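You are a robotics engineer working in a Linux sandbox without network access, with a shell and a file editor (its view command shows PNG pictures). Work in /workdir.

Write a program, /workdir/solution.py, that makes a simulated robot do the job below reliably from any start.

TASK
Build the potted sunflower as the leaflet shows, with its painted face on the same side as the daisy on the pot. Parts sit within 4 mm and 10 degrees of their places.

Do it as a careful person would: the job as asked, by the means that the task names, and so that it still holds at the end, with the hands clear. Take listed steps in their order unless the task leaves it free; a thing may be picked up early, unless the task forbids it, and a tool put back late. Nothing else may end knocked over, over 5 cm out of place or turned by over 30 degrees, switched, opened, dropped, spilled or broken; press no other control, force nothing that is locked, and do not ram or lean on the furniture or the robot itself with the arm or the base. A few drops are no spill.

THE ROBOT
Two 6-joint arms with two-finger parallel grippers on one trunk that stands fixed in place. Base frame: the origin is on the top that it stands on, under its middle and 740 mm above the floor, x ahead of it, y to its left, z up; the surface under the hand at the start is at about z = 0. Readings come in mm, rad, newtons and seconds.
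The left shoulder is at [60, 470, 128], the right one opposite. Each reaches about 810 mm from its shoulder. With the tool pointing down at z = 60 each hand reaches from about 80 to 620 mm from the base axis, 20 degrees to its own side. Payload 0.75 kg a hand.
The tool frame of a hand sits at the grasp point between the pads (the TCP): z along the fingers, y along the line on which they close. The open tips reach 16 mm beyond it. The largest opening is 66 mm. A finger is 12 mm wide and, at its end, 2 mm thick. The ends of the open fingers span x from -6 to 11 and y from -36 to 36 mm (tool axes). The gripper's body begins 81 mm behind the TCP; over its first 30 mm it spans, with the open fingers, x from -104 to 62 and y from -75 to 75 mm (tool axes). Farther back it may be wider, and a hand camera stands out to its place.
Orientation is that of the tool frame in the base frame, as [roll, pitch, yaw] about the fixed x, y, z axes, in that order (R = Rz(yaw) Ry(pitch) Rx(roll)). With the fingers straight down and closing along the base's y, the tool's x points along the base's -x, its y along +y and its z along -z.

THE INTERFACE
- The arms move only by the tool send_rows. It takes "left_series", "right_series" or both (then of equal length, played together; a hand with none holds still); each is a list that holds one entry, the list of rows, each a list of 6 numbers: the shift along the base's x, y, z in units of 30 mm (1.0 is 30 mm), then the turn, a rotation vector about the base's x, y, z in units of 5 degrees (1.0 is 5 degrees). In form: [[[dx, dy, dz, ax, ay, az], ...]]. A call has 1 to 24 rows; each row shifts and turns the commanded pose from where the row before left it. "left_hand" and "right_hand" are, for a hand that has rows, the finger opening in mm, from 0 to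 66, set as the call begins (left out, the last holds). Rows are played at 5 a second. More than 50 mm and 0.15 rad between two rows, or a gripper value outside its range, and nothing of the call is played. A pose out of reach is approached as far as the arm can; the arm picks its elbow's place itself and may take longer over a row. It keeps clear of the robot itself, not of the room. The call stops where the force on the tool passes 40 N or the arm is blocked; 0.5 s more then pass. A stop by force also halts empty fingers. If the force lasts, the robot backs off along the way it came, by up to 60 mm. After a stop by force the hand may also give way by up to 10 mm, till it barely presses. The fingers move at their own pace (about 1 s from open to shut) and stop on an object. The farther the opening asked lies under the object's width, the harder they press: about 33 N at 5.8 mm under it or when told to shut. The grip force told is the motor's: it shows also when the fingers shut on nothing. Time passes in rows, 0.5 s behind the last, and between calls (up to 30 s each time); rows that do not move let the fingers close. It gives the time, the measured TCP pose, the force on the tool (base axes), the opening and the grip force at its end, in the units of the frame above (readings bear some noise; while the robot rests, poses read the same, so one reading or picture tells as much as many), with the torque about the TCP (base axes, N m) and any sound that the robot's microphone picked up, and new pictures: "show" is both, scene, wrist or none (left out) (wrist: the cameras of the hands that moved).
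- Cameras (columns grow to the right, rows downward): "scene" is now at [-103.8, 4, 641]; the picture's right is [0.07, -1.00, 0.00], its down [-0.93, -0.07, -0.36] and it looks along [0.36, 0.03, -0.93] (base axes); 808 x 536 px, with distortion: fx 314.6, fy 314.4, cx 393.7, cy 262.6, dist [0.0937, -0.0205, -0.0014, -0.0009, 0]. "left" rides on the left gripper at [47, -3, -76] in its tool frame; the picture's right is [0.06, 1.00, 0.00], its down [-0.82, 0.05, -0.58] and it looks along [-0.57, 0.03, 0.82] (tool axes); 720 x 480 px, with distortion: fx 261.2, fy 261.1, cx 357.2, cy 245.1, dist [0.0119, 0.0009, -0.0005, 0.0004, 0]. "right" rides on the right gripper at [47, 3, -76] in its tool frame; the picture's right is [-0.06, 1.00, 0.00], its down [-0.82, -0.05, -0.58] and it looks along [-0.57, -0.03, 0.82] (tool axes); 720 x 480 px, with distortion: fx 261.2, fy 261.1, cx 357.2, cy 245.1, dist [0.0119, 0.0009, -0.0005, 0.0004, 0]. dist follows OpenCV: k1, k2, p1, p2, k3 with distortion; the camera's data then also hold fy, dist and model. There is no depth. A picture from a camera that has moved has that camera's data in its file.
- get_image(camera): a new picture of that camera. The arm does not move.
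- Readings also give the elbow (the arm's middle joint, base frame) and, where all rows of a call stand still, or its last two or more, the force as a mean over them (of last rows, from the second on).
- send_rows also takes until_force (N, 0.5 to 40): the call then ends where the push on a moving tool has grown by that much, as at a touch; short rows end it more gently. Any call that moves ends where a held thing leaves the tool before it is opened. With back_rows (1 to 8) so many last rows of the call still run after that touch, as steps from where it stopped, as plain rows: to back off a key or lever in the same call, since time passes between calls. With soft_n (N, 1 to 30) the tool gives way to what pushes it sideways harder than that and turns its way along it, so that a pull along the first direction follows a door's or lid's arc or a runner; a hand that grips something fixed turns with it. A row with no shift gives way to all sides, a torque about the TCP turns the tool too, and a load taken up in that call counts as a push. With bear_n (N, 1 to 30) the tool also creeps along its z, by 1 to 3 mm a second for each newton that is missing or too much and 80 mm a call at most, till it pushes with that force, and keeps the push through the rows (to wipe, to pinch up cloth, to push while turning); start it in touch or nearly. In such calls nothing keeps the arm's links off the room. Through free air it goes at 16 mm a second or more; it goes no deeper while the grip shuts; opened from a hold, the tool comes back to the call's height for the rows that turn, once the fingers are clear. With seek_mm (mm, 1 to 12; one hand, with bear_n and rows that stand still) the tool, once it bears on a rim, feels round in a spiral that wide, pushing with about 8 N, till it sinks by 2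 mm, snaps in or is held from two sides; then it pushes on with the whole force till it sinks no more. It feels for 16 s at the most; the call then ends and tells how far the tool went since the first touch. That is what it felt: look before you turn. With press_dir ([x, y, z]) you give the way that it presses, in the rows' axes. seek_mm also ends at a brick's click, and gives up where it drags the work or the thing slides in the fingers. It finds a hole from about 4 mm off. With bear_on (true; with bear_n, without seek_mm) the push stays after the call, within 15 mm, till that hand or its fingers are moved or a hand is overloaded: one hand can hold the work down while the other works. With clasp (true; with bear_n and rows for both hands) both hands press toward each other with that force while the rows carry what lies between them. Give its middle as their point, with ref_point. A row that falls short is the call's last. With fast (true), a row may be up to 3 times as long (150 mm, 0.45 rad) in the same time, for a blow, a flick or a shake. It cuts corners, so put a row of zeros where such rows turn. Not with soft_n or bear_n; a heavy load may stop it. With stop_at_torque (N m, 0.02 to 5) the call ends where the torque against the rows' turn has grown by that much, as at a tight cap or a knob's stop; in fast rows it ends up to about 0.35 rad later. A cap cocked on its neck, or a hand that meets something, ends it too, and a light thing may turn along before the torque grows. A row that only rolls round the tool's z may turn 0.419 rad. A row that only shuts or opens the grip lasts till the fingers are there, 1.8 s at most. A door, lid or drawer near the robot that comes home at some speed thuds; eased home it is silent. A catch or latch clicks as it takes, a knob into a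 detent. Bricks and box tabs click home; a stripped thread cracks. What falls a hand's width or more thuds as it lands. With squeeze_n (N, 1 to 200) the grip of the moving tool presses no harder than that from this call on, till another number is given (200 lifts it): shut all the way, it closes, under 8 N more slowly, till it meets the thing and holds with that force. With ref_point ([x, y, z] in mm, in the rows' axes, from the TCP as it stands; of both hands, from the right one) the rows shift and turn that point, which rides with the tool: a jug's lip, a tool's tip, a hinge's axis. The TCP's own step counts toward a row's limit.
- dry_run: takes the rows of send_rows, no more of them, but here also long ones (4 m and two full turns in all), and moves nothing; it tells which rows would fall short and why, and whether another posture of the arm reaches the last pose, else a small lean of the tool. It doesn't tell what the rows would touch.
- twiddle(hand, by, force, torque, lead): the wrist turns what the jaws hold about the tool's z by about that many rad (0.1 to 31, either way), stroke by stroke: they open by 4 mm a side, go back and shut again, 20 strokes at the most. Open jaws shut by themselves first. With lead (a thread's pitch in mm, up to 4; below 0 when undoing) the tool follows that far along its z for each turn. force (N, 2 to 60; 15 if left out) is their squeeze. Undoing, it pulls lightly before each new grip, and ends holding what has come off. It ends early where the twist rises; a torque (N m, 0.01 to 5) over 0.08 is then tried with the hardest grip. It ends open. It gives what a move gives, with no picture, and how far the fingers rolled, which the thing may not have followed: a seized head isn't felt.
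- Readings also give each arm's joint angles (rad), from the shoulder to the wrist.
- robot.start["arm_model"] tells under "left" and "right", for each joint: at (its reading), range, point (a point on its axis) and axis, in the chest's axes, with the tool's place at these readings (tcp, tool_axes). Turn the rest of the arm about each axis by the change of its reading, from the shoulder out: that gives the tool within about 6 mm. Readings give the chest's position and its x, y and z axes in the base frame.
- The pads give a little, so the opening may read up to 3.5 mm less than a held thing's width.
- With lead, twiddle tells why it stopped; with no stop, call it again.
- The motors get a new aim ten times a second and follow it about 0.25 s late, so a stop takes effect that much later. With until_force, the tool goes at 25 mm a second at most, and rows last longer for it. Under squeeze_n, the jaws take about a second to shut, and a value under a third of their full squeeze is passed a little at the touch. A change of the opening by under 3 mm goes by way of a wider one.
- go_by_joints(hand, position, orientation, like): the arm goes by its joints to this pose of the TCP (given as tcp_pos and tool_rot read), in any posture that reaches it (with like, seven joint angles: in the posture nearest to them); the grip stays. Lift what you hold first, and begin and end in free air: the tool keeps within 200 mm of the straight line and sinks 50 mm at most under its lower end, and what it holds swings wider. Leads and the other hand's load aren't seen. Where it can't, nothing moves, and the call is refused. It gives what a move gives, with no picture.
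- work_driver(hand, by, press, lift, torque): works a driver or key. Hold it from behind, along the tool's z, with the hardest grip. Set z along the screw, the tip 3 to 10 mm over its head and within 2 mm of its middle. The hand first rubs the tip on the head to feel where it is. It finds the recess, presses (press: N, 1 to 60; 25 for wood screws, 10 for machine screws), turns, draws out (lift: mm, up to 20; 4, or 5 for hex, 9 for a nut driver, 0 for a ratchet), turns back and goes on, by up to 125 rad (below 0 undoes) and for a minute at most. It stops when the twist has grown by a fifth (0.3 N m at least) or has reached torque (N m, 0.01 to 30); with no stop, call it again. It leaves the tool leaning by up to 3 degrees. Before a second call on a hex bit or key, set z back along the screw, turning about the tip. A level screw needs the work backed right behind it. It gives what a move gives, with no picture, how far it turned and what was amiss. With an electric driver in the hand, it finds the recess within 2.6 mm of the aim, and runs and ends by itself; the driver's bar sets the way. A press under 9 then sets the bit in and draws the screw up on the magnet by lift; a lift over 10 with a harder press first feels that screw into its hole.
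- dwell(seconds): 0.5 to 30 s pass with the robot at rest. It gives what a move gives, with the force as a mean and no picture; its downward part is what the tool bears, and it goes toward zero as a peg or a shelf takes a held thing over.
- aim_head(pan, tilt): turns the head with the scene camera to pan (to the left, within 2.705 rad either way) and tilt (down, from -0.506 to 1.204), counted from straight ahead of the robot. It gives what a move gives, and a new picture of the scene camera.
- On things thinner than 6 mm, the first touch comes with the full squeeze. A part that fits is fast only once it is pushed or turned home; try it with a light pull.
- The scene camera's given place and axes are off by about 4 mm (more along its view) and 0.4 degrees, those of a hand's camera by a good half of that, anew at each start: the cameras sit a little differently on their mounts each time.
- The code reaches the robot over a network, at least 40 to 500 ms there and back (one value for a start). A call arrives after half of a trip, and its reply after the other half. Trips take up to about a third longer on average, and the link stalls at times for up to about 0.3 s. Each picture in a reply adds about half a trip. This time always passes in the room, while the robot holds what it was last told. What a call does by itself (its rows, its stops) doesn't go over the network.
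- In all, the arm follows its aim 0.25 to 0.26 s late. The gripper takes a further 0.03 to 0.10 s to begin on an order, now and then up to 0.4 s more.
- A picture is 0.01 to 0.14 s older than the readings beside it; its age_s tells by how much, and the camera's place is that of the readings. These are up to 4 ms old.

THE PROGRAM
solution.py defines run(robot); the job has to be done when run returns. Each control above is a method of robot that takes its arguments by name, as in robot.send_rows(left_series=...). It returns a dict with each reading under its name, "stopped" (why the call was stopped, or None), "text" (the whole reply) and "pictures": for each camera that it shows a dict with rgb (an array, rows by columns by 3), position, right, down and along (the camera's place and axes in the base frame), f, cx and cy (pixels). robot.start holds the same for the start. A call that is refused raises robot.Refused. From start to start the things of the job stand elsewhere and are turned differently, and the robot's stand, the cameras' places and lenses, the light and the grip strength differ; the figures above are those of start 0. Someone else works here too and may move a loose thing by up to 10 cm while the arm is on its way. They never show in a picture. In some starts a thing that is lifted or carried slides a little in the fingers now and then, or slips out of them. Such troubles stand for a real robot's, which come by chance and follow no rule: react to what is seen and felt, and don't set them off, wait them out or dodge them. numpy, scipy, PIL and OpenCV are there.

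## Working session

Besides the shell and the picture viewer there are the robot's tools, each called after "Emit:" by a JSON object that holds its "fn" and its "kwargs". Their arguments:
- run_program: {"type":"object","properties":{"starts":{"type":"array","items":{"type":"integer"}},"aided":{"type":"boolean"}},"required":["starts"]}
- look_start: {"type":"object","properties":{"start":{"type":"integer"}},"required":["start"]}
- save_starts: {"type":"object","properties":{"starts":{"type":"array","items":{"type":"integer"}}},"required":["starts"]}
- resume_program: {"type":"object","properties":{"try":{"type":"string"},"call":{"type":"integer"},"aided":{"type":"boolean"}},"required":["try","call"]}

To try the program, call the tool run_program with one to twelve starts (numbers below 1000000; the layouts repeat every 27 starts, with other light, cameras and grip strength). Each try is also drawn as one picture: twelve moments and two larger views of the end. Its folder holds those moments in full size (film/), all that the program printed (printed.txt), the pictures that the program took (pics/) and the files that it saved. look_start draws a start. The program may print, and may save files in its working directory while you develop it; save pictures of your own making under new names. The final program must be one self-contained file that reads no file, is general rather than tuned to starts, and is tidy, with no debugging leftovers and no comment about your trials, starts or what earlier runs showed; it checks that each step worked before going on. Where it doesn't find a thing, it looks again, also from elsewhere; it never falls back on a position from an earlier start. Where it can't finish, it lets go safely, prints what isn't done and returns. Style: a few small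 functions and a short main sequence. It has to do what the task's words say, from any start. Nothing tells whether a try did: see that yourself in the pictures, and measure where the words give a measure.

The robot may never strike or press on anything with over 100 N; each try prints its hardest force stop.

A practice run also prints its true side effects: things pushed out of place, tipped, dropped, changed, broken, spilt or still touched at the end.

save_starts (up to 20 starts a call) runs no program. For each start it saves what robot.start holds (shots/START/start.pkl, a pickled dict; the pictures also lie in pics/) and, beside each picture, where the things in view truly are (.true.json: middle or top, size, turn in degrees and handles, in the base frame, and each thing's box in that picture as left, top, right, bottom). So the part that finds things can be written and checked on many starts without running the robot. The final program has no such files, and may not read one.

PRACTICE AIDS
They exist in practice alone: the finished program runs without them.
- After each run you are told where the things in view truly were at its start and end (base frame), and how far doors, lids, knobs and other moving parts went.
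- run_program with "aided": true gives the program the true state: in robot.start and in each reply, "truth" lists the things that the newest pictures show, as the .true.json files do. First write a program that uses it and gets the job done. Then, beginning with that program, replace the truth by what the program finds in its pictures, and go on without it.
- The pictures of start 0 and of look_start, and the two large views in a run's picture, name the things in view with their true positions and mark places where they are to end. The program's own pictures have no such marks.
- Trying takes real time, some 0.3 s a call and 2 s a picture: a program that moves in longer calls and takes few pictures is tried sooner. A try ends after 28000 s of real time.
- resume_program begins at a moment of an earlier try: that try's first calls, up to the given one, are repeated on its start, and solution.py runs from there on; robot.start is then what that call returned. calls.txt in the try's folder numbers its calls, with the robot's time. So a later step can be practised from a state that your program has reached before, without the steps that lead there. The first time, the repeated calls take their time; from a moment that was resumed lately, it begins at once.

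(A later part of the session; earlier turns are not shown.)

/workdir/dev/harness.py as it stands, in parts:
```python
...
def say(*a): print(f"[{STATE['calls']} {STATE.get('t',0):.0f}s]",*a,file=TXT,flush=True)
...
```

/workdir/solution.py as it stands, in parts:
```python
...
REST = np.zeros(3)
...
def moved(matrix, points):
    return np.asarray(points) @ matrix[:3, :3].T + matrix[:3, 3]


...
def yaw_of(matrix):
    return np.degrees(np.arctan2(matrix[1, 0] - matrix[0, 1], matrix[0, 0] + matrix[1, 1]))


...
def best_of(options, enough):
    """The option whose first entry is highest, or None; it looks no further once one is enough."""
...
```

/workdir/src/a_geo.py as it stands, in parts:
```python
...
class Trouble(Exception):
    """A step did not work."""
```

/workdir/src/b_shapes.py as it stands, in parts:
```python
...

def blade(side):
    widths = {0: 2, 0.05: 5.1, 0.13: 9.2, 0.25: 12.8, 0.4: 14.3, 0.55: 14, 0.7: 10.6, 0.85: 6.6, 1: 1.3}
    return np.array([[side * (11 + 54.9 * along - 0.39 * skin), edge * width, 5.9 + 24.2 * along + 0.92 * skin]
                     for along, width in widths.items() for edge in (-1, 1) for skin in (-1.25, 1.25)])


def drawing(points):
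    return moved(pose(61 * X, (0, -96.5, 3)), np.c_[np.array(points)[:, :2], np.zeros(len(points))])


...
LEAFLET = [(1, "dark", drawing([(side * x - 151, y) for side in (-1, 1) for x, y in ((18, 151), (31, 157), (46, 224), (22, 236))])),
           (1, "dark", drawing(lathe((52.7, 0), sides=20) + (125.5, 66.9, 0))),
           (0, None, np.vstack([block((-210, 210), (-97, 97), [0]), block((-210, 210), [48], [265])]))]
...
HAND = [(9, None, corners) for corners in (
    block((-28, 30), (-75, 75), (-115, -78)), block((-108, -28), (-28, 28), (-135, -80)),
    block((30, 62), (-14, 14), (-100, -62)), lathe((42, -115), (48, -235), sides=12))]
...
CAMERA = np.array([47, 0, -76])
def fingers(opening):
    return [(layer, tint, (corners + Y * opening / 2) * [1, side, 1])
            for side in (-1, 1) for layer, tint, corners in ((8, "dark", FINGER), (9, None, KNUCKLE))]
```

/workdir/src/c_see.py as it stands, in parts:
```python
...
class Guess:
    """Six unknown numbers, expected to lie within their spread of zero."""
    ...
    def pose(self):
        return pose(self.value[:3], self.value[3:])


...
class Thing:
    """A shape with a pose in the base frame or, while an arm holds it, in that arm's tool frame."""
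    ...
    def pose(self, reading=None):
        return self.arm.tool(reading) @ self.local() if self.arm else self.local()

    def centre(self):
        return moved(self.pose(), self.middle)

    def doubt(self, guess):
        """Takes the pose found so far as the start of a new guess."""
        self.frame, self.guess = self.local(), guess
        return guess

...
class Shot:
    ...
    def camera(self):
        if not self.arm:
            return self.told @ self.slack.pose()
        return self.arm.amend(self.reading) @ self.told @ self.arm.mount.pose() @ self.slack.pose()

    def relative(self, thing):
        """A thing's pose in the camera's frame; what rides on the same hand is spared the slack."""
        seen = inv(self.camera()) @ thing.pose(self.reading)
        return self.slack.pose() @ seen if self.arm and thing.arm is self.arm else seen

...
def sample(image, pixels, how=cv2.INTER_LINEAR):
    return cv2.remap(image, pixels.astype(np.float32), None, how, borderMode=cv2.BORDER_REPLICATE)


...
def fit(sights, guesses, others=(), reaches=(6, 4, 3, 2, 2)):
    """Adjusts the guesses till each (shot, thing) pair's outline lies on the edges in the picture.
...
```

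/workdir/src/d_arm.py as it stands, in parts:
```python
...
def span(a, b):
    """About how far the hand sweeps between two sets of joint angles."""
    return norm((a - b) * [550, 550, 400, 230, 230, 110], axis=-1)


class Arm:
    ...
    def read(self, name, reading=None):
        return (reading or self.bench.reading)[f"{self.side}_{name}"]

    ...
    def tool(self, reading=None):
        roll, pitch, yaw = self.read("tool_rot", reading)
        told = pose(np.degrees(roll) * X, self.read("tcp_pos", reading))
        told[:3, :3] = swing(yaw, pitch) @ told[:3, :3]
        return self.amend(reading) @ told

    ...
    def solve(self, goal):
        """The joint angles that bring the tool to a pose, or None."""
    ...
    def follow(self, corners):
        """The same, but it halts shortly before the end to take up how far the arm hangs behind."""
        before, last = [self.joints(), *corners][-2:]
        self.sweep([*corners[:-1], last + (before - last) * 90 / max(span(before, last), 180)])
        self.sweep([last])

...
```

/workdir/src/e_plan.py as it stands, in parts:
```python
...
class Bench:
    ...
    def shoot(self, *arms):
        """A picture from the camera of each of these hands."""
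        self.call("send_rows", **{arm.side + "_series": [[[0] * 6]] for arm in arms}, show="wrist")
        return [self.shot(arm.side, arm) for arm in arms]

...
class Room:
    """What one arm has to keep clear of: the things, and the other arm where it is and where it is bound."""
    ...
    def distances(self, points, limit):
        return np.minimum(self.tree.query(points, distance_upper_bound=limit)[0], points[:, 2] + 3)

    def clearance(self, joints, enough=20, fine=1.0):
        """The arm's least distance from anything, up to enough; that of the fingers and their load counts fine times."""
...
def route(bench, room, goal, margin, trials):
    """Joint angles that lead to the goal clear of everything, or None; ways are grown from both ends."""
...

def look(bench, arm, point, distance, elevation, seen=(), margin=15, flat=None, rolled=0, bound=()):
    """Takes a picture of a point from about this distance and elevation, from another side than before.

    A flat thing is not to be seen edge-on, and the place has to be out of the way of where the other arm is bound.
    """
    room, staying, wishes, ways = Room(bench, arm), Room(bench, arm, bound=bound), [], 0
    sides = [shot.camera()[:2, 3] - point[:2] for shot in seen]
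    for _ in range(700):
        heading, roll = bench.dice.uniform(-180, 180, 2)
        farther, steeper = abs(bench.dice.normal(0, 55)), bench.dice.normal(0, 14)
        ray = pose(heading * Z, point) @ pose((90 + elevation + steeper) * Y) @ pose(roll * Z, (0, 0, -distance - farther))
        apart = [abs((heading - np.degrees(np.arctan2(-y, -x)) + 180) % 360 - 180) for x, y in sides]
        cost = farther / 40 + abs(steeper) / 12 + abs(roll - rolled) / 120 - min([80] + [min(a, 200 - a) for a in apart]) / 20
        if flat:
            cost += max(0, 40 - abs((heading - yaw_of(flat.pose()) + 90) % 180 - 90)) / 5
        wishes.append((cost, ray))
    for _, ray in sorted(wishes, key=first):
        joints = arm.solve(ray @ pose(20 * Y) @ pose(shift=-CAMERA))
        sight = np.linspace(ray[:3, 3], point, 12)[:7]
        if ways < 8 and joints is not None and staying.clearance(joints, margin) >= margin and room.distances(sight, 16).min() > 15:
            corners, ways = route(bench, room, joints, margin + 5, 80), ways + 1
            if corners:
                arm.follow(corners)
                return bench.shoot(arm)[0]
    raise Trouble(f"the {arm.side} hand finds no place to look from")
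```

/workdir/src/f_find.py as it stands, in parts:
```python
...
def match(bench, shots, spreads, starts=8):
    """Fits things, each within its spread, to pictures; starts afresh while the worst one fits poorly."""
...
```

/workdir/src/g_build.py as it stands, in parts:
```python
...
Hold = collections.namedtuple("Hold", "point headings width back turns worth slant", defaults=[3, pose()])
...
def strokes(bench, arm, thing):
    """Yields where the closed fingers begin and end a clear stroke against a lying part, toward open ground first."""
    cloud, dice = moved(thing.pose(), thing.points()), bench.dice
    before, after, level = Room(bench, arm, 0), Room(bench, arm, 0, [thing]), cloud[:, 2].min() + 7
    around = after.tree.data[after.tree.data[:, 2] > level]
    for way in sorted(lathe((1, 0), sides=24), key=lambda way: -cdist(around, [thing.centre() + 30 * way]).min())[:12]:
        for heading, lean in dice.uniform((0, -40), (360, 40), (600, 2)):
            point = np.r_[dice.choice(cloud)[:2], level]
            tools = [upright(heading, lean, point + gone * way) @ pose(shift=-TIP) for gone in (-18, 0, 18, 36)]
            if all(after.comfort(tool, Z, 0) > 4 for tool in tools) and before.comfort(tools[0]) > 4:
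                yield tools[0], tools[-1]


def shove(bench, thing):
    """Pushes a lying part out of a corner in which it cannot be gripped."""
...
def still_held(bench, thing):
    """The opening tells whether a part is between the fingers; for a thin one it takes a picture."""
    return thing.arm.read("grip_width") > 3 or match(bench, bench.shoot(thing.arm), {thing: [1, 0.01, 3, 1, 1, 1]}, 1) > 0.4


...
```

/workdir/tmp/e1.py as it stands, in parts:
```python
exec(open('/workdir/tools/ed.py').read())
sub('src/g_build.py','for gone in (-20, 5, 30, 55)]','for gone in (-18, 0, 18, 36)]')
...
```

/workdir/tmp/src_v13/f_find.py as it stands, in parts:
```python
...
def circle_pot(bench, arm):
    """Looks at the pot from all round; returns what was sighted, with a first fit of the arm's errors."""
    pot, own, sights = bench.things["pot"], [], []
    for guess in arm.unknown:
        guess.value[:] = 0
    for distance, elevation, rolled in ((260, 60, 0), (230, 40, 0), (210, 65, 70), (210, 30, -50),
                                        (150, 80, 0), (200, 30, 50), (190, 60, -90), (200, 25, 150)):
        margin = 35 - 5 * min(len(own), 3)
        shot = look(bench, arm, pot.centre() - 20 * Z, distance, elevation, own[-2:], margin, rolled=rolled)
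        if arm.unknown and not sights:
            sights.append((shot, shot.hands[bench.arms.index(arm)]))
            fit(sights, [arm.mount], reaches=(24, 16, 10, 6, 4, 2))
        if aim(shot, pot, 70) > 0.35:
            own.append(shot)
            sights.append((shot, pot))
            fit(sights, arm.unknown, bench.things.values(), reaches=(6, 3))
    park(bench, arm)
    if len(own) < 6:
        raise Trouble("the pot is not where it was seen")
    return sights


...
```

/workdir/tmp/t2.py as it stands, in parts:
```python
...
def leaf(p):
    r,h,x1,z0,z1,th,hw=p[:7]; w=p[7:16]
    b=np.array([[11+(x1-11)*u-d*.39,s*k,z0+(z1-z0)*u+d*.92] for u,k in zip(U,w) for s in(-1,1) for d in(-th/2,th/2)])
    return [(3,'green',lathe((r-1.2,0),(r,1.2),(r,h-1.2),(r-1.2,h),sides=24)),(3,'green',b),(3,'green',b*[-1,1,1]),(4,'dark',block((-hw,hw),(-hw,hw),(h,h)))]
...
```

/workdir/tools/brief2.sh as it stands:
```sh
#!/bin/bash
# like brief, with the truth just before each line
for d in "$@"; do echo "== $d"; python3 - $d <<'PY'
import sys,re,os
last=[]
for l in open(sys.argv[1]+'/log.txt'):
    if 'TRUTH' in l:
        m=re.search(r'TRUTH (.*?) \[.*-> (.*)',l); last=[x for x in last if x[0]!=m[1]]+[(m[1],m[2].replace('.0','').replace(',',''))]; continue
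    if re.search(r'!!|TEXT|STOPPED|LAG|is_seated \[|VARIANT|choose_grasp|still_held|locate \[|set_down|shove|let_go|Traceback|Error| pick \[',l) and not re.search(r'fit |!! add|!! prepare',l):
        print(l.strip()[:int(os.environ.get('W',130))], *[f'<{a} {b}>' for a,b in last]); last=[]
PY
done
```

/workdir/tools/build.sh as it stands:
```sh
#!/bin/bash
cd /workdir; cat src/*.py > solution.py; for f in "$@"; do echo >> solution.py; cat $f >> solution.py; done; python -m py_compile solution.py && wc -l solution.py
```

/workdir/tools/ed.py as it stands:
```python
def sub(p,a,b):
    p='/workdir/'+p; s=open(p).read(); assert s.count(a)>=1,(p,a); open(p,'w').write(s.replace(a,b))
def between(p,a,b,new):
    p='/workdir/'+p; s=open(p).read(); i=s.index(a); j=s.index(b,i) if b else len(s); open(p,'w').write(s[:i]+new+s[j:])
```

```bash
cd /workdir && cat > dev/shove.py <<'EOF'
# experiment: force one shove for the leaf pair and the clip
SHOVES={'leaf pair','clip'}
_choose=choose_grasp
def choose_grasp(bench,step):
    if step.name in SHOVES:
        SHOVES.remove(step.name); say('VARIANT shove',step.name); shove(bench,bench.things[step.name]); raise Trouble('injected shove')
    return _choose(bench,step)
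EOF
tools/build.sh dev/harness.py dev/shove.py; cat tools/fake.py | head -60
```

```text
1436 solution.py
"""kinematic stand-in: checks planning on all layouts without vision"""
exec(open('/workdir/tools/shape.py').read())
import time,traceback
NAMES={'pot':'daisy pot','stem':'square stem','leaf pair':'leaf pair','clip':'disc clip','disc':'sunflower disc','leaflet':'sunflower leaflet'}
real_candidates=candidates
def world(n):
    st,sh,T=start(n); W={}
    for k,v in NAMES.items():
        if v not in T or (k in('clip','leaf pair') and T[v]['tilt']>10): f=real_candidates(sh,*KINDS[k],[])[0][1]
        else:
            t=T[v]; z=t['centre'][2] if k=='disc' else t['foot_top_z'][0]; f=pose(t['yaw']*Z,t['centre'][:2]+[z])
            if k=='disc': f=f@pose(-3*X)
        W[k]=f
    return st,W
class FakeRobot:
    class Refused(Exception): pass
    def __init__(r,st):
        r.start=r.now=dict(st); r.now['text']=''; r.now['stopped']=None; r.b=FakeBench(st); r.cmd={a.side:a.chain(a.joints())[0] for a in r.b.arms}; r.q={a.side:a.joints() for a in r.b.arms}
        r.t=0; r.calls=0; r.pics=0; r.worst=(99,''); r.bench=None
    def aim_head(r,**k): r.t+=1.2; r.calls+=1; r.pics+=1; return r.now
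    def send_rows(r,show=None,**k):
        r.calls+=1; r.now=dict(r.now); n=0
        for a in r.b.arms:
            rows=k.get(a.side+'_series')
            if not rows: continue
            r.pics+=bool(show); n=len(rows[0]); assert n<=24
            if a.side+'_hand' in k:
                w=k[a.side+'_hand']; r.now[a.side+'_grip_width']=w if w else r.hold.width-0.5
            for row in rows[0]:
                row=np.array(row)*[30,30,30,5,5,5]; assert norm(row[:3])<50 and norm(row[3:])<8.59,row
                c=pose(row[3:])@r.cmd[a.side]; c[:3,3]=r.cmd[a.side][:3,3]+row[:3]; r.cmd[a.side]=c; q=r.q[a.side]
                for _ in range(8): q=q+a.toward(c,q,a.chain(q)[0])
                assert norm(gap(c,a.chain(q)[0]))<1 and abs(q-r.q[a.side]).max()<.5,('jump',q,r.q[a.side])
                r.q[a.side]=q
            T=a.chain(q)[0]; r.now[a.side+'_joint angles']=np.insert(q,2,0); r.now[a.side+'_tcp_pos']=T[:3,3]; r.now[a.side+'_tool_rot']=Rotation.from_matrix(T[:3,:3]).as_euler('xyz')
            r.now[a.side+'_force']=np.zeros(3)
            for s in STEPS:
                th=r.bench.things.get(s.name)
                if th and th.arm and th.arm.side==a.side:
                    m=(inv(seat_of(r.bench,s))@T@th.local())[:3,3]
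                    if norm(m[:2])<5 and m[2]<0.5 or moved(T@th.local(),th.points())[:,2].min()<0 and r.setting: r.now[a.side+'_force']=20*Z
        r.t+=n*.2+.8; return r.now
class FakeShot:
    def __init__(s,bench,arm):
        s.arm=arm; s.cam=arm.tool()@pose(shift=CAMERA) if arm else pose(shift=(-104,4,641)); s.slack=loose(1,1); s.hands=[None,None]; s.tints={'dark':np.zeros((9,9),np.float32)}
    def camera(s): return s.cam
    def pixels(s,p): return p[...,:2]*0
def shoot(b,*arms):
    b.call("send_rows", **{arm.side + "_series": [[[0] * 6]] for arm in arms}, show="wrist"); return [FakeShot(b,a) for a in arms]
def overview(b): b.call('aim_head'); return FakeShot(b,None)
Bench.shoot=shoot; Bench.overview=overview
_init=Bench.__init__
def init(b,r): _init(b,r); r.bench=b
Bench.__init__=init
fit=lambda sights,*a,**k: np.array([[100,100]]*len(sights)); aim=lambda *a:1; _sl,_la=slide,layers; slide=lambda s,*a:(1,np.zeros(2)) if isinstance(s,FakeShot) else _sl(s,*a); layers=lambda s,*a:0 if isinstance(s,FakeShot) else _la(s,*a); daisy_turn=lambda *a:0; shows_face=lambda *a:True
def find_wall(b): b.walls[1]=598 if R.n in (2,7,17,21,4,20,16) else 640
def candidates(shot,shape,*a): return [(1,R.W[k]) for k,v in KINDS.items() if v[0] is shape]
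LOG=[]
_cg=choose_grasp
def choose_grasp(b,s):
```

Emit:
{"fn": "run_program", "kwargs": {"starts": [100,101,102,103,104,105], "aided": true}}

```text
start 100: the program ran to its end; ended at 910 s after 469 calls; force stops 0; side effects: none; picture: runs/032_start100/film.png
truly, at the start (base frame, mm): daisy pot middle [170.0, 45.0, 36.0], turned -65.0 degrees; square stem middle [203.0, -111.0, 86.0], turned -94.0 degrees; leaf pair middle [98.0, -189.0, 25.0], turned 161.0 degrees; disc clip middle [211.0, -167.0, 30.0], turned 179.0 degrees; sunflower disc middle [120.0, 261.0, 70.0], turned -97.0 degrees; sunflower leaflet middle [385.0, -3.0, 133.0], turned -87.0 degrees; flower parts board middle [149.0, -163.0, 20.0], turned -94.0 degrees; sunflower disc holder middle [123.0, 261.0, 16.0], turned -97.0 degrees
truly, at the end (base frame, mm): daisy pot middle [170.0, 45.0, 36.0], turned -65.0 degrees; square stem middle [170.0, 45.0, 112.0], turned 25.0 degrees; leaf pair middle [170.0, 45.0, 114.0], turned -66.0 degrees; disc clip middle [170.0, 45.0, 192.0], turned 114.0 degrees; sunflower disc middle [170.0, 46.0, 254.0], turned -66.0 degrees; sunflower disc holder middle [122.0, 262.0, 16.0], turned -97.0 degrees; brush box middle [270.0, -723.0, 10.0], turned 1.0 degrees; flower parts board middle [124.0, -179.0, 20.0], turned -94.0 degrees
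injected shove
injected shove
the sunflower is built
t 910.1 calls 469 cpu 123

start 101: the program ran to its end; ended at 1054 s after 469 calls; force stops 0; side effects: none; picture: runs/032_start101/film.png
truly, at the start (base frame, mm): daisy pot middle [145.0, 10.0, 36.0], turned -97.0 degrees; square stem middle [198.0, -115.0, 86.0], turned -90.0 degrees; leaf pair middle [86.0, -212.0, 25.0], turned 103.0 degrees; disc clip middle [169.0, -295.0, 21.0], turned 112.0 degrees; sunflower disc middle [208.0, 218.0, 70.0], turned -83.0 degrees; flower parts board middle [148.0, -170.0, 20.0], turned -90.0 degrees; sunflower leaflet middle [387.0, 58.0, 133.0], turned -92.0 degrees; sunflower disc holder middle [210.0, 218.0, 16.0], turned -83.0 degrees
truly, at the end (base frame, mm): daisy pot middle [145.0, 10.0, 36.0], turned -97.0 degrees; square stem middle [145.0, 11.0, 112.0], turned -7.0 degrees; leaf pair middle [144.0, 10.0, 114.0], turned 85.0 degrees; disc clip middle [145.0, 10.0, 192.0], turned 84.0 degrees; sunflower disc middle [144.0, 9.0, 254.0], turned -96.0 degrees; sunflower disc holder middle [209.0, 219.0, 16.0], turned -83.0 degrees; brush box middle [270.0, -723.0, 10.0], turned 1.0 degrees; sunflower leaflet middle [387.0, 58.0, 133.0], turned -92.0 degrees
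injected shove
injected shove
the sunflower is built
t 1054.1 calls 469 cpu 133

start 102: the program ran to its end; ended at 1030 s after 528 calls; force stops 0; side effects: none; picture: runs/032_start102/film.png
truly, at the start (base frame, mm): daisy pot middle [177.0, -24.0, 36.0], turned 77.0 degrees; square stem middle [198.0, -165.0, 86.0], turned -90.0 degrees; leaf pair middle [80.0, -185.0, 25.0], turned -15.0 degrees; disc clip middle [298.0, -318.0, 21.0], turned 5.0 degrees; sunflower disc middle [185.0, 190.0, 70.0], turned -111.0 degrees; flower parts board middle [148.0, -220.0, 20.0], turned -90.0 degrees; sunflower disc holder middle [188.0, 189.0, 16.0], turned -111.0 degrees; sunflower leaflet middle [367.0, 72.0, 133.0], turned -92.0 degrees
truly, at the end (base frame, mm): daisy pot middle [178.0, -24.0, 36.0], turned 77.0 degrees; square stem middle [178.0, -24.0, 112.0], turned -103.0 degrees; leaf pair middle [177.0, -24.0, 114.0], turned 78.0 degrees; disc clip middle [178.0, -24.0, 192.0], turned 77.0 degrees; sunflower disc middle [177.0, -25.0, 254.0], turned 77.0 degrees; sunflower disc holder middle [187.0, 190.0, 16.0], turned -111.0 degrees; flower parts board middle [132.0, -218.0, 20.0], turned -87.0 degrees; sunflower leaflet middle [367.0, 72.0, 133.0], turned -92.0 degrees; brush box middle [270.0, -773.0, 10.0], turned 1.0 degrees
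injected shove
injected shove
the sunflower is built
t 1029.7 calls 528 cpu 112

start 103: the program ran to its end; ended at 1004 s after 541 calls; force stops 0; side effects: none; picture: runs/032_start103/film.png
truly, at the start (base frame, mm): daisy pot middle [127.0, 35.0, 36.0], turned -168.0 degrees; square stem middle [169.0, -114.0, 86.0], turned -80.0 degrees; leaf pair middle [109.0, -280.0, 25.0], turned -41.0 degrees; disc clip middle [295.0, -220.0, 21.0], turned 139.0 degrees; sunflower disc middle [192.0, 293.0, 70.0], turned -92.0 degrees; sunflower leaflet middle [386.0, 114.0, 133.0], turned -87.0 degrees; flower parts board middle [129.0, -177.0, 20.0], turned -80.0 degrees; sunflower disc holder middle [195.0, 293.0, 16.0], turned -92.0 degrees
truly, at the end (base frame, mm): daisy pot middle [127.0, 35.0, 36.0], turned -168.0 degrees; square stem middle [127.0, 35.0, 112.0], turned 12.0 degrees; leaf pair middle [127.0, 35.0, 114.0], turned -168.0 degrees; disc clip middle [128.0, 35.0, 192.0], turned -168.0 degrees; sunflower disc middle [127.0, 35.0, 254.0], turned -168.0 degrees; sunflower disc holder middle [194.0, 294.0, 16.0], turned -92.0 degrees; sunflower leaflet middle [386.0, 114.0, 133.0], turned -87.0 degrees; brush box middle [270.0, -723.0, 10.0], turned 1.0 degrees
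injected shove
injected shove
the sunflower is built
t 1003.8 calls 541 cpu 159

start 104: the program ran to its end; ended at 936 s after 485 calls; force stops 0; side effects: none; picture: runs/032_start104/film.png
truly, at the start (base frame, mm): daisy pot middle [158.0, 39.0, 36.0], turned 118.0 degrees; square stem middle [198.0, -115.0, 86.0], turned -90.0 degrees; leaf pair middle [170.0, -299.0, 16.0], turned -4.0 degrees; disc clip middle [-4.0, -147.0, 21.0], turned -128.0 degrees; sunflower disc middle [160.0, 249.0, 70.0], turned -69.0 degrees; sunflower leaflet middle [383.0, 89.0, 133.0], turned -84.0 degrees; flower parts board middle [148.0, -170.0, 20.0], turned -90.0 degrees; sunflower disc holder middle [163.0, 250.0, 16.0], turned -69.0 degrees
truly, at the end (base frame, mm): daisy pot middle [158.0, 39.0, 36.0], turned 118.0 degrees; square stem middle [158.0, 39.0, 112.0], turned 118.0 degrees; leaf pair middle [157.0, 40.0, 114.0], turned -63.0 degrees; disc clip middle [158.0, 39.0, 192.0], turned 117.0 degrees; sunflower disc middle [158.0, 38.0, 254.0], turned 117.0 degrees; sunflower disc holder middle [162.0, 250.0, 16.0], turned -69.0 degrees; brush box middle [270.0, -723.0, 10.0], turned 1.0 degrees; sunflower leaflet middle [383.0, 89.0, 133.0], turned -84.0 degrees; flower parts board middle [147.0, -173.0, 20.0], turned -90.0 degrees
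injected shove
injected shove
the sunflower is built
t 935.9 calls 485 cpu 121

start 105: the program ran to its end; ended at 870 s after 485 calls; force stops 0; side effects: none; picture: runs/032_start105/film.png
truly, at the start (base frame, mm): daisy pot middle [122.0, 62.0, 36.0], turned -90.0 degrees; square stem middle [205.0, -123.0, 86.0], turned -89.0 degrees; leaf pair middle [105.0, -254.0, 25.0], turned 148.0 degrees; disc clip middle [228.0, -212.0, 30.0], turned 159.0 degrees; sunflower disc middle [203.0, 243.0, 70.0], turned -105.0 degrees; sunflower leaflet middle [391.0, 40.0, 133.0], turned -84.0 degrees; sunflower disc holder middle [206.0, 243.0, 16.0], turned -105.0 degrees; flower parts board middle [156.0, -179.0, 20.0], turned -89.0 degrees
truly, at the end (base frame, mm): daisy pot middle [122.0, 62.0, 36.0], turned -90.0 degrees; square stem middle [122.0, 62.0, 112.0], turned 0.0 degrees; leaf pair middle [122.0, 62.0, 114.0], turned -93.0 degrees; disc clip middle [123.0, 62.0, 192.0], turned -89.0 degrees; sunflower disc middle [121.0, 63.0, 254.0], turned -89.0 degrees; sunflower disc holder middle [203.0, 243.0, 16.0], turned -104.0 degrees; brush box middle [270.0, -723.0, 10.0], turned 1.0 degrees; flower parts board middle [142.0, -171.0, 20.0], turned -95.0 degrees
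injected shove
injected shove
the sunflower is built
t 869.8 calls 485 cpu 120
```

```bash
cd /workdir; for d in runs/032_start100 runs/032_start102 runs/032_start105; do echo == $d; grep -nE "TRUTH|shove|VARIANT|glide|pick \[|!!" $d/log.txt | grep -vE "TRUTH (square stem|sunflower disc|disc clip|leaf pair)" | cut -c1-170 | awk '/board|shove|VARIANT|pick|!!/{print}' ; done
```

```text
== runs/032_start100
25:[85 217s] fit pick ['stem'] 102/105 [ 0.1  0.3  0.6 -0.8 -0.1  0. ]
37:[100 233s] pick ['stem'] 0.9s  pot[-1.1 -0.4  2.1]y-0.0t0.0/0 stem[-0.9  0.3 -1.7]y-89.9t0.1/0
80:[171 373s] VARIANT shove leaf pair
84:[180 387s]    TRUTH flower parts board [148.0, -165.0, 20.0] -94.0 0 -> [142.0, -169.0, 20.0] -94.0 0
87:[181 388s]    TRUTH flower parts board [142.0, -169.0, 20.0] -94.0 0 -> [134.0, -174.0, 20.0] -94.0 0
90:[182 389s]    TRUTH flower parts board [134.0, -174.0, 20.0] -94.0 0 -> [130.0, -176.0, 20.0] -94.0 0
93:[183 390s]    TRUTH flower parts board [130.0, -176.0, 20.0] -94.0 0 -> [126.0, -179.0, 20.0] -94.0 0
98:[188 396s] shove [] 0.4s 
99:[188 396s] !! pick Trouble('injected shove')
100:[188 396s] !! add Trouble('injected shove')
112:[207 446s] fit pick ['leaf pair'] 261/265 [ 0.5 -0.1 -0.3 -0.5  0.5 -0.2]
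123:[219 460s] pick ['leaf pair'] 3.7s  stem[-1.6  0.1 -1. ]y-89.6t0.1/0 leaf pair[-1.   0.8 -0.3]y0.3t0.6/0
172:[291 584s] VARIANT shove clip
175:[302 601s] shove [] 0.9s 
176:[302 601s] !! pick Trouble('injected shove')
177:[302 601s] !! add Trouble('injected shove')
189:[324 655s] fit pick ['clip'] 104/107 [-0.1  0.4 -0.5  0.5  0.1 -0. ]
201:[337 670s] pick ['clip'] 11.7s  stem[-1.6  0.1 -1. ]y-90.6t0.1/0 clip[-1.5  0.3  1.4]y-179.6t0.2/0
242:[400 789s] fit pick ['disc'] 166/166 [-0.5  0.  -0.2  0.2  0.1 -0.1]
254:[412 804s] pick ['disc'] 1.5s  clip[-1.7  0.1 -1.5]y-179.6t0.1/0 disc[-2.  -0.2 -0.5]y-0.4t2.2/92
== runs/032_start102
26:[88 246s] fit pick ['stem'] 95/98 [-0.  -0.2 -0.4  0.9  0.1 -0.2]
30:[96 257s]    TRUTH flower parts board [147.0, -221.0, 19.0] -90.0 0 -> [146.0, -224.0, 20.0] -90.0 0
39:[101 262s] pick ['stem'] 0.7s  pot[-1.7  0.5  2. ]y0.7t0.0/0 stem[-0.8  1.6 -1.8]y179.9t0.4/1
83:[166 387s] VARIANT shove leaf pair
86:[176 406s]    TRUTH flower parts board [146.0, -221.0, 20.0] -90.0 0 -> [140.0, -220.0, 20.0] -89.0 0
88:[177 407s]    TRUTH flower parts board [140.0, -220.0, 20.0] -89.0 0 -> [137.0, -219.0, 20.0] -88.0 0
90:[178 408s]    TRUTH flower parts board [137.0, -219.0, 20.0] -88.0 0 -> [133.0, -218.0, 20.0] -87.0 0
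94:[184 416s] shove [] 1.7s 
95:[184 416s] !! pick Trouble('injected shove')
96:[184 416s] !! add Trouble('injected shove')
108:[202 467s] fit pick ['leaf pair'] 262/266 [-0.1 -0.1 -0.1  1.1  0.4 -0.4]
119:[217 486s] pick ['leaf pair'] 3.9s  stem[-3.2  0.6 -0.7]y179.7t0.1/0 leaf pair[-0.7  0.5 -1.3]y-0.2t0.2/0
172:[303 630s] VARIANT shove clip
176:[319 652s] shove [] 0.5s 
177:[319 652s] !! pick Trouble('injected shove')
178:[319 652s] !! add Trouble('injected shove')
190:[338 693s] fit pick ['clip'] 118/121 [ 0.4 -0.3  0.  -0.   0.6 -0.4]
201:[350 709s] pick ['clip'] 0.6s  stem[-2.2  0.6 -0.7]y-178.3t0.1/0 clip[-0.2  2.1  1.9]y0.6t0.2/0
252:[438 863s] fit pick ['disc'] 165/165 [-0.   0.   0.1 -0.2  1.3  0.3]
263:[452 881s] pick ['disc'] 1.0s  clip[-3.4  0.6 -1.2]y0.7t0.1/0 disc[-3.7  0.3  0.2]y0.5t2.6/93
== runs/032_start105
26:[88 222s] fit pick ['stem'] 113/119 [ 0.2  0.5 -0.6  0.   0.2  0.7]
38:[104 238s] pick ['stem'] 1.0s  pot[-4.5  0.4  2. ]y0.7t0.0/0 stem[-2.9  1.1 -2.5]y-89.5t0.3/0
81:[171 359s] VARIANT shove leaf pair
86:[181 373s]    TRUTH flower parts board [154.0, -181.0, 20.0] -89.0 0 -> [152.0, -178.0, 20.0] -90.0 0
89:[182 374s]    TRUTH flower parts board [152.0, -178.0, 20.0] -90.0 0 -> [149.0, -175.0, 20.0] -91.0 0
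92:[183 374s]    TRUTH flower parts board [149.0, -175.0, 20.0] -91.0 0 -> [147.0, -172.0, 20.0] -92.0 0
95:[184 375s]    TRUTH flower parts board [147.0, -172.0, 20.0] -92.0 0 -> [144.0, -169.0, 20.0] -93.0 0
98:[185 376s]    TRUTH flower parts board [144.0, -169.0, 20.0] -93.0 0 -> [142.0, -167.0, 20.0] -94.0 0
101:[189 381s] shove [] 1.2s 
102:[189 381s] !! pick Trouble('injected shove')
103:[189 381s] !! add Trouble('injected shove')
115:[210 438s] fit pick ['leaf pair'] 259/264 [ 0.4  0.1 -0.1  0.3  0.5 -0.5]
127:[224 452s] pick ['leaf pair'] 3.5s  stem[-3.7  0.1 -0.9]y-89.5t0.2/0 leaf pair[-3.6  1.2 -1.5]y0.6t1.2/0
175:[292 563s] VARIANT shove clip
178:[303 577s]    TRUTH flower parts board [142.0, -167.0, 20.0] -94.0 0 -> [141.0, -170.0, 20.0] -94.0 0
186:[313 587s] shove [] 0.4s 
187:[313 587s] !! pick Trouble('injected shove')
188:[313 587s] !! add Trouble('injected shove')
200:[331 628s] fit pick ['clip'] 139/145 [-0.3 -0.2 -0.2  0.6 -0.5  0.1]
212:[343 641s] pick ['clip'] 8.2s  stem[-3.7  0.1 -0.9]y-89.5t0.2/0 clip[-3.7  2.1  1.3]y0.7t0.6/0
254:[404 749s] fit pick ['disc'] 161/178 [ 0.3 -0.   0.   2.8  0.7 -1.4]
267:[424 768s] pick ['disc'] 0.9s  clip[-4.5  0.1 -1.4]y-0.5t0.2/0 disc[-4.2 -2.4 -2. ]y-0.5t2.7/93
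```

```bash
cd /workdir && W=120 tools/brief2.sh runs/032_* | grep -E "==|shove|VARIANT|!!|is_seated|STOP|LAG|TEXT" | cut -c1-230
```

```text
== runs/032_start100
[151 314s] is_seated ['stem'] 0.5s True [-0.5  0.   0.7] [-0.3  0.4 -0.5]
[171 373s] VARIANT shove leaf pair
[188 396s] shove [] 0.4s <disc clip [188 -182 30] 180 0> <flower parts board [126 -179 20] -94 0> <leaf pair [54 -227 25] 171 0>
[188 396s] !! pick Trouble('injected shove')
[273 536s] is_seated ['leaf pair'] 0.5s True [ 0.1  0.2 -0.7] [ 0.  -0.4 -0.2]
[291 584s] VARIANT shove clip
[302 601s] shove [] 0.9s
[302 601s] !! pick Trouble('injected shove')
[378 731s] is_seated ['clip'] 0.5s True [-0.5 -0.1  0.6] [ 0.1  0.2 -0.2]
[467 902s] is_seated ['disc'] 0.7s True [-1.   0.4  0.9] [-0.1 -0.6 -0.1]
== runs/032_start101
[155 380s] is_seated ['stem'] 0.5s True [-0.6 -0.   0.2] [-0.2  0.2  0.2]
[174 442s] VARIANT shove leaf pair
[192 469s] shove [] 0.5s <leaf pair [49 -181 24] 104 0> <flower parts board [121 -146 20] -94 0>
[192 469s] !! pick Trouble('injected shove')
[273 639s] is_seated ['leaf pair'] 0.5s True [ 0.3  0.1 -0.5] [-0.4  0.1  0. ]
[290 688s] VARIANT shove clip
[311 722s] shove [] 1.6s <disc clip [159 -309 21] 101 0>
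[311 722s] !! pick Trouble('injected shove')
[376 849s] is_seated ['clip'] 0.4s True [-1.2  0.5  0.6] [-0.2  0.4  0.4]
[467 1043s] is_seated ['disc'] 0.7s True [ 1.4 -0.4  1.8] [-0.  -0.3  0.8]
== runs/032_start102
[148 335s] is_seated ['stem'] 0.6s True [ 0.2  0.2 -0.2] [ 0.3 -0.1  0.5]
[166 387s] VARIANT shove leaf pair
[184 416s] shove [] 1.7s <flower parts board [133 -218 20] -87 0> <leaf pair [60 -185 25] 11 0>
[184 416s] !! pick Trouble('injected shove')
[256 546s]    LAG right [ 3.4 -0.5 -0.   3.3  6.8 21.8] [130.2   8.  176.1   2.6  85.3  -8. ] <leaf pair [177 -25 175] 77 3>
[285 580s] is_seated ['leaf pair'] 0.7s True [-0.4  0.4 -0.8] [ 0.3  0.2 -0.2]
[303 630s] VARIANT shove clip
[319 652s] shove [] 0.5s
[319 652s] !! pick Trouble('injected shove')
[413 800s] is_seated ['clip'] 0.5s True [ 1.5 -0.5 -0.8] [ 0.5  0.4 -1.2]
[526 1018s] is_seated ['disc'] 0.8s True [-1.1  0.6  2.3] [-0.6 -0.3 -0. ]
== runs/032_start103
[156 324s] is_seated ['stem'] 0.5s True [ 1.2 -0.4  0.5] [-0.2 -0.6  0.8]
[176 379s] VARIANT shove leaf pair
[195 402s] shove [] 0.4s <leaf pair [118 -230 24] -45 0> <flower parts board [136 -138 20] -84 0>
[195 402s] !! pick Trouble('injected shove')
[280 557s] is_seated ['leaf pair'] 0.4s True [ 0.2  0.9 -0.6] [ 0.3 -0.5 -0.3]
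[300 614s] VARIANT shove clip
[319 641s] shove [] 2.3s <disc clip [273 -271 21] 141 0>
[319 641s] !! pick Trouble('injected shove')
[355 714s]    LAG right [ -3.9   0.9   0.    1.9   2.1 -13.9] [ 151.7   58.5   70.   -20.6  183.3 -187.6] <disc clip [128 33 218] -168 1>
[426 796s] is_seated ['clip'] 0.5s True [ 0.4 -0.8 -0.4] [ 0.6  0.1 -0.2]
[539 995s] is_seated ['disc'] 0.8s True [1.2 0.  1.8] [ 0.1  0.1 -0.2]
== runs/032_start104
[151 312s] is_seated ['stem'] 0.6s True [-0.1 -0.7  0.2] [-0.5  0.3  0.1]
[171 368s] VARIANT shove leaf pair
[186 390s] shove [] 0.9s <leaf pair [168 -300 16] -31 0>
[186 390s] !! pick Trouble('injected shove')
[265 528s] is_seated ['leaf pair'] 0.6s True [ 0.2  0.4 -0.7] [0.  0.5 1. ]
[282 572s] VARIANT shove clip
[304 601s] shove [] 0.5s <disc clip [-25 -137 21] -152 0>
[304 601s] !! pick Trouble('injected shove')
[389 751s] is_seated ['clip'] 0.4s True [-0.4 -0.7  0.3] [-0.4  0.6 -0.9]
[482 924s] is_seated ['disc'] 0.7s True [-0.6 -1.3  2. ] [ 0.5  0.8 -1. ]
== runs/032_start105
[153 309s] is_seated ['stem'] 0.5s True [-0.3 -0.5  0.4] [-0.3  0.4  0.5]
[171 359s] VARIANT shove leaf pair
[189 381s] shove [] 1.2s <leaf pair [80 -236 24] 122 0> <disc clip [210 -205 30] 154 0> <flower parts board [142 -167 20] -94 0>
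[189 381s] !! pick Trouble('injected shove')
[274 520s] is_seated ['leaf pair'] 0.6s True [ 0.1 -0.3 -1. ] [-0.2 -0.2 -0.1]
[292 563s] VARIANT shove clip
[313 587s] shove [] 0.4s <flower parts board [141 -170 20] -94 0> <disc clip [214 -248 30] 165 0>
[313 587s] !! pick Trouble('injected shove')
[383 699s] is_seated ['clip'] 0.5s True [-0.4  0.5  0.5] [-0.1 -0.2  1.3]
[483 863s] is_seated ['disc'] 0.4s True [-0.3 -1.7  1.4] [1.4 0.3 0.7]
```

```bash
cd /workdir && cp -r src tmp/src_v17 && for f in src/*.py; do awk -v f=$f 'length>120{print f":"NR": "length": "$0}' $f; done; python -m pyflakes --version; python -m pycodestyle --version
```

```text
src/b_shapes.py:32: 132: LEAFLET = [(1, "dark", drawing([(side * x - 151, y) for side in (-1, 1) for x, y in ((18, 151), (31, 157), (46, 224), (22, 236))])),
src/c_see.py:63: 129:         self.hands = [Thing(fingers(each.read("grip_width", reading)) + HAND * (each is not arm), pose(), each) for each in arms]
src/c_see.py:126: 129:     solids = [(layer, moved(seen, corners)) for thing in dict.fromkeys([*things, *shot.hands]) for seen in [shot.relative(thing)]
src/c_see.py:237: 130:         inside, outside = (sample(shot.tints[tint], (pixels + side * stride * normals)[:, None] + shifts) for side in (-0.8, 1.1))
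src/c_see.py:282: 135:     hidden = any(abs(x) < 215 and y > -92 for thing in known if thing.shape is LEAFLET for x, y, _ in [moved(inv(thing.pose()), spot)])
src/d_arm.py:78: 124:         waist, elbow = math.atan2(y, x), math.acos((far ** 2 - upper ** 2 - self.FOREARM ** 2) / (2 * upper * self.FOREARM))
src/e_plan.py:93: 121:         """The arm's least distance from anything, up to enough; that of the fingers and their load counts fine times."""
src/e_plan.py:115: 124:         best = best_of(((min(0.6 * gone, self.clearance(self.arm.solve(at)) + gone / 100), at) for gone, at in poses), 17.5)
src/e_plan.py:136: 121:         return all(room.clearance(joints, margin) >= min(margin, *(tight + 0.15 * span(ends, joints))) for joints in way)
src/e_plan.py:207: 123:         ray = pose(heading * Z, point) @ pose((90 + elevation + steeper) * Y) @ pose(roll * Z, (0, 0, -distance - farther))
src/e_plan.py:209: 126:         cost = farther / 40 + abs(steeper) / 12 + abs(roll - rolled) / 120 - min([80] + [min(a, 200 - a) for a in apart]) / 20
src/e_plan.py:216: 132:         if ways < 8 and joints is not None and staying.clearance(joints, margin) >= margin and room.distances(sight, 16).min() > 15:
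src/f_find.py:104: 127:         shot = look(bench, arm, pot.centre() - 20 * Z, distance, elevation, own[-2:], 35 - 5 * min(len(own), 3), rolled=rolled)
src/f_find.py:116: 126:     """By how many degrees the daisy lies off the pot's -y; if the pictures show a plain wall, it is on the side they miss."""
src/f_find.py:140: 138:     fit([(shot, hole) for shot in shots], [hole.doubt(Guess([0.01, 0.01, 30, 0.01, 0.01, 0.01]))], bench.things.values(), reaches=[2] * 8)
src/g_build.py:19: 124:          [Hold(REST, (0, 180), 1.2, 6, [REST]), Hold(REST, (0, 180), 1.2, 6, np.outer((6, -6, 20, -20, 40, -40), Y), 0.5)]),
src/g_build.py:61: 126:                 yield min(picking, hold.worth, placing) if placing > 0 else (picking - tool[2, 2]) / 10, arm, hold, tool, turn
src/g_build.py:203: 121:     if held.tries > 2 or any(joints is None or Room(bench, arm, without=[held]).clearance(joints) < 2 for joints in way):
src/g_build.py:308: 124:     return thing.arm.read("grip_width") > 3 or match(bench, bench.shoot(thing.arm), {thing: [1, 0.01, 3, 1, 1, 1]}, 1) > 0.4
python3.13: No module named pyflakes
python3.13: No module named pycodestyle
```

View /workdir/runs/032_start103/film.png

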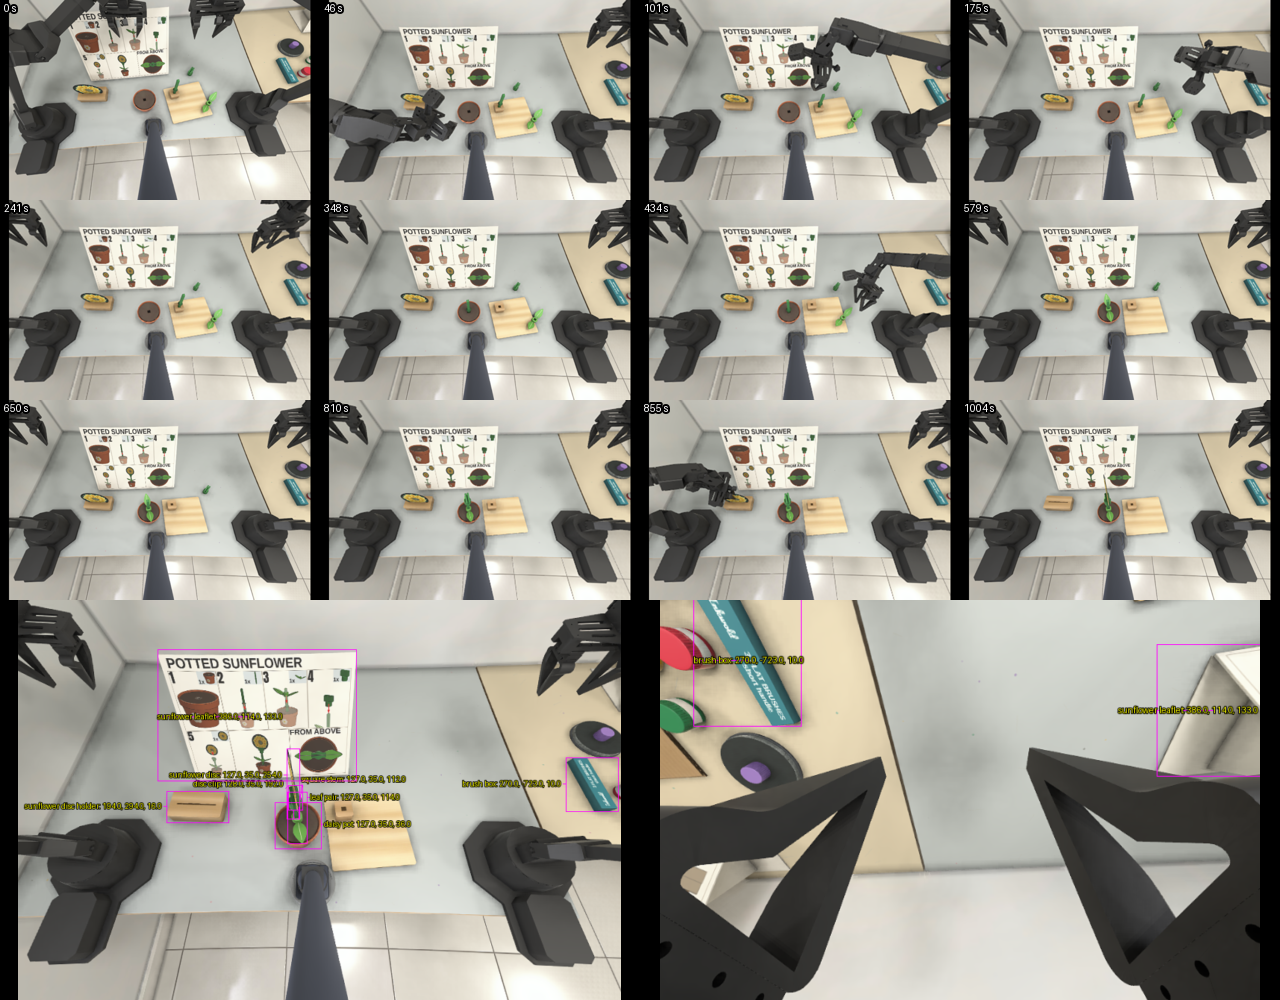

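```bash
cd /workdir && cat tools/ed.py && cat > tmp/e70.py <<'EOF'
exec(open('/workdir/tools/ed.py').read())
B,C,D,E,F,G=['src/'+n for n in('b_shapes.py','c_see.py','d_arm.py','e_plan.py','f_find.py','g_build.py')]
sub(B,'''LEAFLET = [(1, "dark", drawing([(side * x - 151, y) for side in (-1, 1) for x, y in ((18, 151), (31, 157), (46, 224), (22, 236))])),
''','''LEAFLET = [(1, "dark", drawing([(side * x - 151, y) for side in (-1, 1)
                                for x, y in ((18, 151), (31, 157), (46, 224), (22, 236))])),
''')
sub(B,'''def drawing(points):
''','''def drawing(points):
    """Where points that are printed on the leaflet lie in its frame."""
''')
sub(B,'''def blade(side):
''','''def blade(side):
    """The corners of one leaf."""
''')
sub(B,'''    return np.array([[side * (11 + 54.9 * along - 0.39 * skin), edge * width, 5.9 + 24.2 * along + 0.92 * skin]
                     for along, width in widths.items() for edge in (-1, 1) for skin in (-1.25, 1.25)])''',
'''    return np.array([[side * (11 + 54.9 * along - 0.39 * face), edge * width, 5.9 + 24.2 * along + 0.92 * face]
                     for along, width in widths.items() for edge in (-1, 1) for face in (-1.25, 1.25)])''')
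sub(C,'''        self.hands = [Thing(fingers(each.read("grip_width", reading)) + HAND * (each is not arm), pose(), each) for each in arms]
''','''        self.hands = [Thing(fingers(each.read("grip_width", reading)) + HAND * (each is not arm), pose(), each)
                      for each in arms]
''')
sub(C,'''    solids = [(layer, moved(seen, corners)) for thing in dict.fromkeys([*things, *shot.hands]) for seen in [shot.relative(thing)]
              for layer, _, corners in thing.shape]
    for layer, corners in sorted(solids, key=lambda solid: solid[0]):
''','''    seen = {thing: shot.relative(thing) for thing in [*things, *shot.hands]}
    solids = [(layer, moved(seen[thing], corners)) for thing in seen for layer, _, corners in thing.shape]
    for layer, corners in sorted(solids, key=first):
''')
sub(C,'''        inside, outside = (sample(shot.tints[tint], (pixels + side * stride * normals)[:, None] + shifts) for side in (-0.8, 1.1))
''','''        inside, outside = (sample(shot.tints[tint], (pixels + side * stride * normals)[:, None] + shifts)
                           for side in (-0.8, 1.1))
''')
sub(C,'''    hidden = any(abs(x) < 215 and y > -92 for thing in known if thing.shape is LEAFLET for x, y, _ in [moved(inv(thing.pose()), spot)])
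''','''    at_leaflet = [moved(inv(thing.pose()), spot) for thing in known if thing.shape is LEAFLET]
    hidden = any(abs(x) < 215 and y > -92 for x, y, _ in at_leaflet)
''')
sub(D,'''        waist, elbow = math.atan2(y, x), math.acos((far ** 2 - upper ** 2 - self.FOREARM ** 2) / (2 * upper * self.FOREARM))
''','''        waist = math.atan2(y, x)
        elbow = math.acos((far ** 2 - upper ** 2 - self.FOREARM ** 2) / (2 * upper * self.FOREARM))
''')
sub(E,'''"""The arm's least distance from anything, up to enough; that of the fingers and their load counts fine times."""''',
'''"""The arm's least distance from anything, up to enough; that of fingers and load is multiplied by fine."""''')
sub(E,'''        best = best_of(((min(0.6 * gone, self.clearance(self.arm.solve(at)) + gone / 100), at) for gone, at in poses), 17.5)
''','''        marked = ((min(0.6 * gone, self.clearance(self.arm.solve(at)) + gone / 100), at) for gone, at in poses)
        best = best_of(marked, 17.5)
''')
sub(E,'''        return all(room.clearance(joints, margin) >= min(margin, *(tight + 0.15 * span(ends, joints))) for joints in way)
''','''        return all(room.clearance(at, margin) >= min(margin, *(tight + 0.15 * span(ends, at))) for at in way)
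''')
between(E,'def look(bench','    raise Trouble(f"the {arm.side} hand finds no place to look from")','''def viewpoints(dice, point, distance, elevation, seen, flat, rolled):
    """Yields camera poses that face a point, each after its cost; sides that were seen before cost more."""
    sides = [shot.camera()[:2, 3] - point[:2] for shot in seen]
    for _ in range(700):
        heading, roll = dice.uniform(-180, 180, 2)
        farther, steeper = abs(dice.normal(0, 55)), dice.normal(0, 14)
        apart = [abs((heading - np.degrees(np.arctan2(-y, -x)) + 180) % 360 - 180) for x, y in sides]
        cost = farther / 40 + abs(steeper) / 12 + abs(roll - rolled) / 120
        cost -= min([80] + [min(angle, 200 - angle) for angle in apart]) / 20
        if flat:
            cost += max(0, 40 - abs((heading - yaw_of(flat.pose()) + 90) % 180 - 90)) / 5
        toward = pose(heading * Z, point) @ pose((90 + elevation + steeper) * Y)
        yield cost, toward @ pose(roll * Z, (0, 0, -distance - farther))


def look(bench, arm, point, distance, elevation, seen=(), margin=15, flat=None, rolled=0, bound=()):
    """Takes a picture of a point from about this distance and elevation, from another side than before.

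    A flat thing is not to be seen edge-on, and the place has to be out of the way of where the other arm is bound.
    """
    room, staying, ways = Room(bench, arm), Room(bench, arm, bound=bound), 0
    for _, ray in sorted(viewpoints(bench.dice, point, distance, elevation, seen, flat, rolled), key=first):
        joints = arm.solve(ray @ pose(20 * Y) @ pose(shift=-CAMERA))
        roomy = ways < 8 and joints is not None and staying.clearance(joints, margin) >= margin
        if roomy and room.distances(np.linspace(ray[:3, 3], point, 12)[:7], 16).min() > 15:
            corners, ways = route(bench, room, joints, margin + 5, 80), ways + 1
            if corners:
                arm.follow(corners)
                return bench.shoot(arm)[0]
''')
sub(F,'''        shot = look(bench, arm, pot.centre() - 20 * Z, distance, elevation, own[-2:], 35 - 5 * min(len(own), 3), rolled=rolled)
''','''        margin = 35 - 5 * min(len(own), 3)
        shot = look(bench, arm, pot.centre() - 20 * Z, distance, elevation, own[-2:], margin, rolled=rolled)
''')
sub(F,'''"""By how many degrees the daisy lies off the pot's -y; if the pictures show a plain wall, it is on the side they miss."""''',
'''"""By how many degrees the daisy lies off the pot's -y; if the wall looks plain, it is on the unseen side."""''')
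sub(F,'''    fit([(shot, hole) for shot in shots], [hole.doubt(Guess([0.01, 0.01, 30, 0.01, 0.01, 0.01]))], bench.things.values(), reaches=[2] * 8)
''','''    spin = hole.doubt(Guess([0.01, 0.01, 30, 0.01, 0.01, 0.01]))
    fit([(shot, hole) for shot in shots], [spin], bench.things.values(), reaches=[2] * 8)
''')
sub(G,'''         [Hold(REST, (0, 180), 1.2, 6, [REST]), Hold(REST, (0, 180), 1.2, 6, np.outer((6, -6, 20, -20, 40, -40), Y), 0.5)]),
''','''         [Hold(REST, (0, 180), 1.2, 6, [REST]),
          Hold(REST, (0, 180), 1.2, 6, np.outer((6, -6, 20, -20, 40, -40), Y), 0.5)]),
''')
sub(G,'''                yield min(picking, hold.worth, placing) if placing > 0 else (picking - tool[2, 2]) / 10, arm, hold, tool, turn
''','''                mark = min(picking, hold.worth, placing) if placing > 0 else (picking - tool[2, 2]) / 10
                yield mark, arm, hold, tool, turn
''')
sub(G,'''    if held.tries > 2 or any(joints is None or Room(bench, arm, without=[held]).clearance(joints) < 2 for joints in way):
''','''    room = Room(bench, arm, without=[held])
    if held.tries > 2 or any(joints is None or room.clearance(joints) < 2 for joints in way):
''')
sub(G,'''    return thing.arm.read("grip_width") > 3 or match(bench, bench.shoot(thing.arm), {thing: [1, 0.01, 3, 1, 1, 1]}, 1) > 0.4
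''','''    if thing.arm.read("grip_width") > 3:
        return True
    return match(bench, bench.shoot(thing.arm), {thing: [1, 0.01, 3, 1, 1, 1]}, 1) > 0.4
''')
sub(G,'cloud[:, 2].min() + 7','cloud[:, 2].min() + 10')
EOF
python3 tmp/e70.py && tools/build.sh && awk 'length>120{print NR": "length}' solution.py; grep -n "def look" -A22 solution.py | tail -12
```

```text
def sub(p,a,b):
    p='/workdir/'+p; s=open(p).read(); assert s.count(a)>=1,(p,a); open(p,'w').write(s.replace(a,b))
def between(p,a,b,new):
    p='/workdir/'+p; s=open(p).read(); i=s.index(a); j=s.index(b,i) if b else len(s); open(p,'w').write(s[:i]+new+s[j:])
1364 solution.py
802-            if corners:
803-                arm.follow(corners)
804-                return bench.shoot(arm)[0]
805-    raise Trouble(f"the {arm.side} hand finds no place to look from")
806-
807-
808-# ---------------------------------------------------------------- finding the things
809-
810-def resting(shape, turn, level=4):
811-    """The pose of a shape that is turned over like this and lies on a level."""
812-    frame = pose(turn)
813-    return lifted(frame, level - min(moved(frame, corners)[:, 2].min() for _, _, corners in shape))
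```

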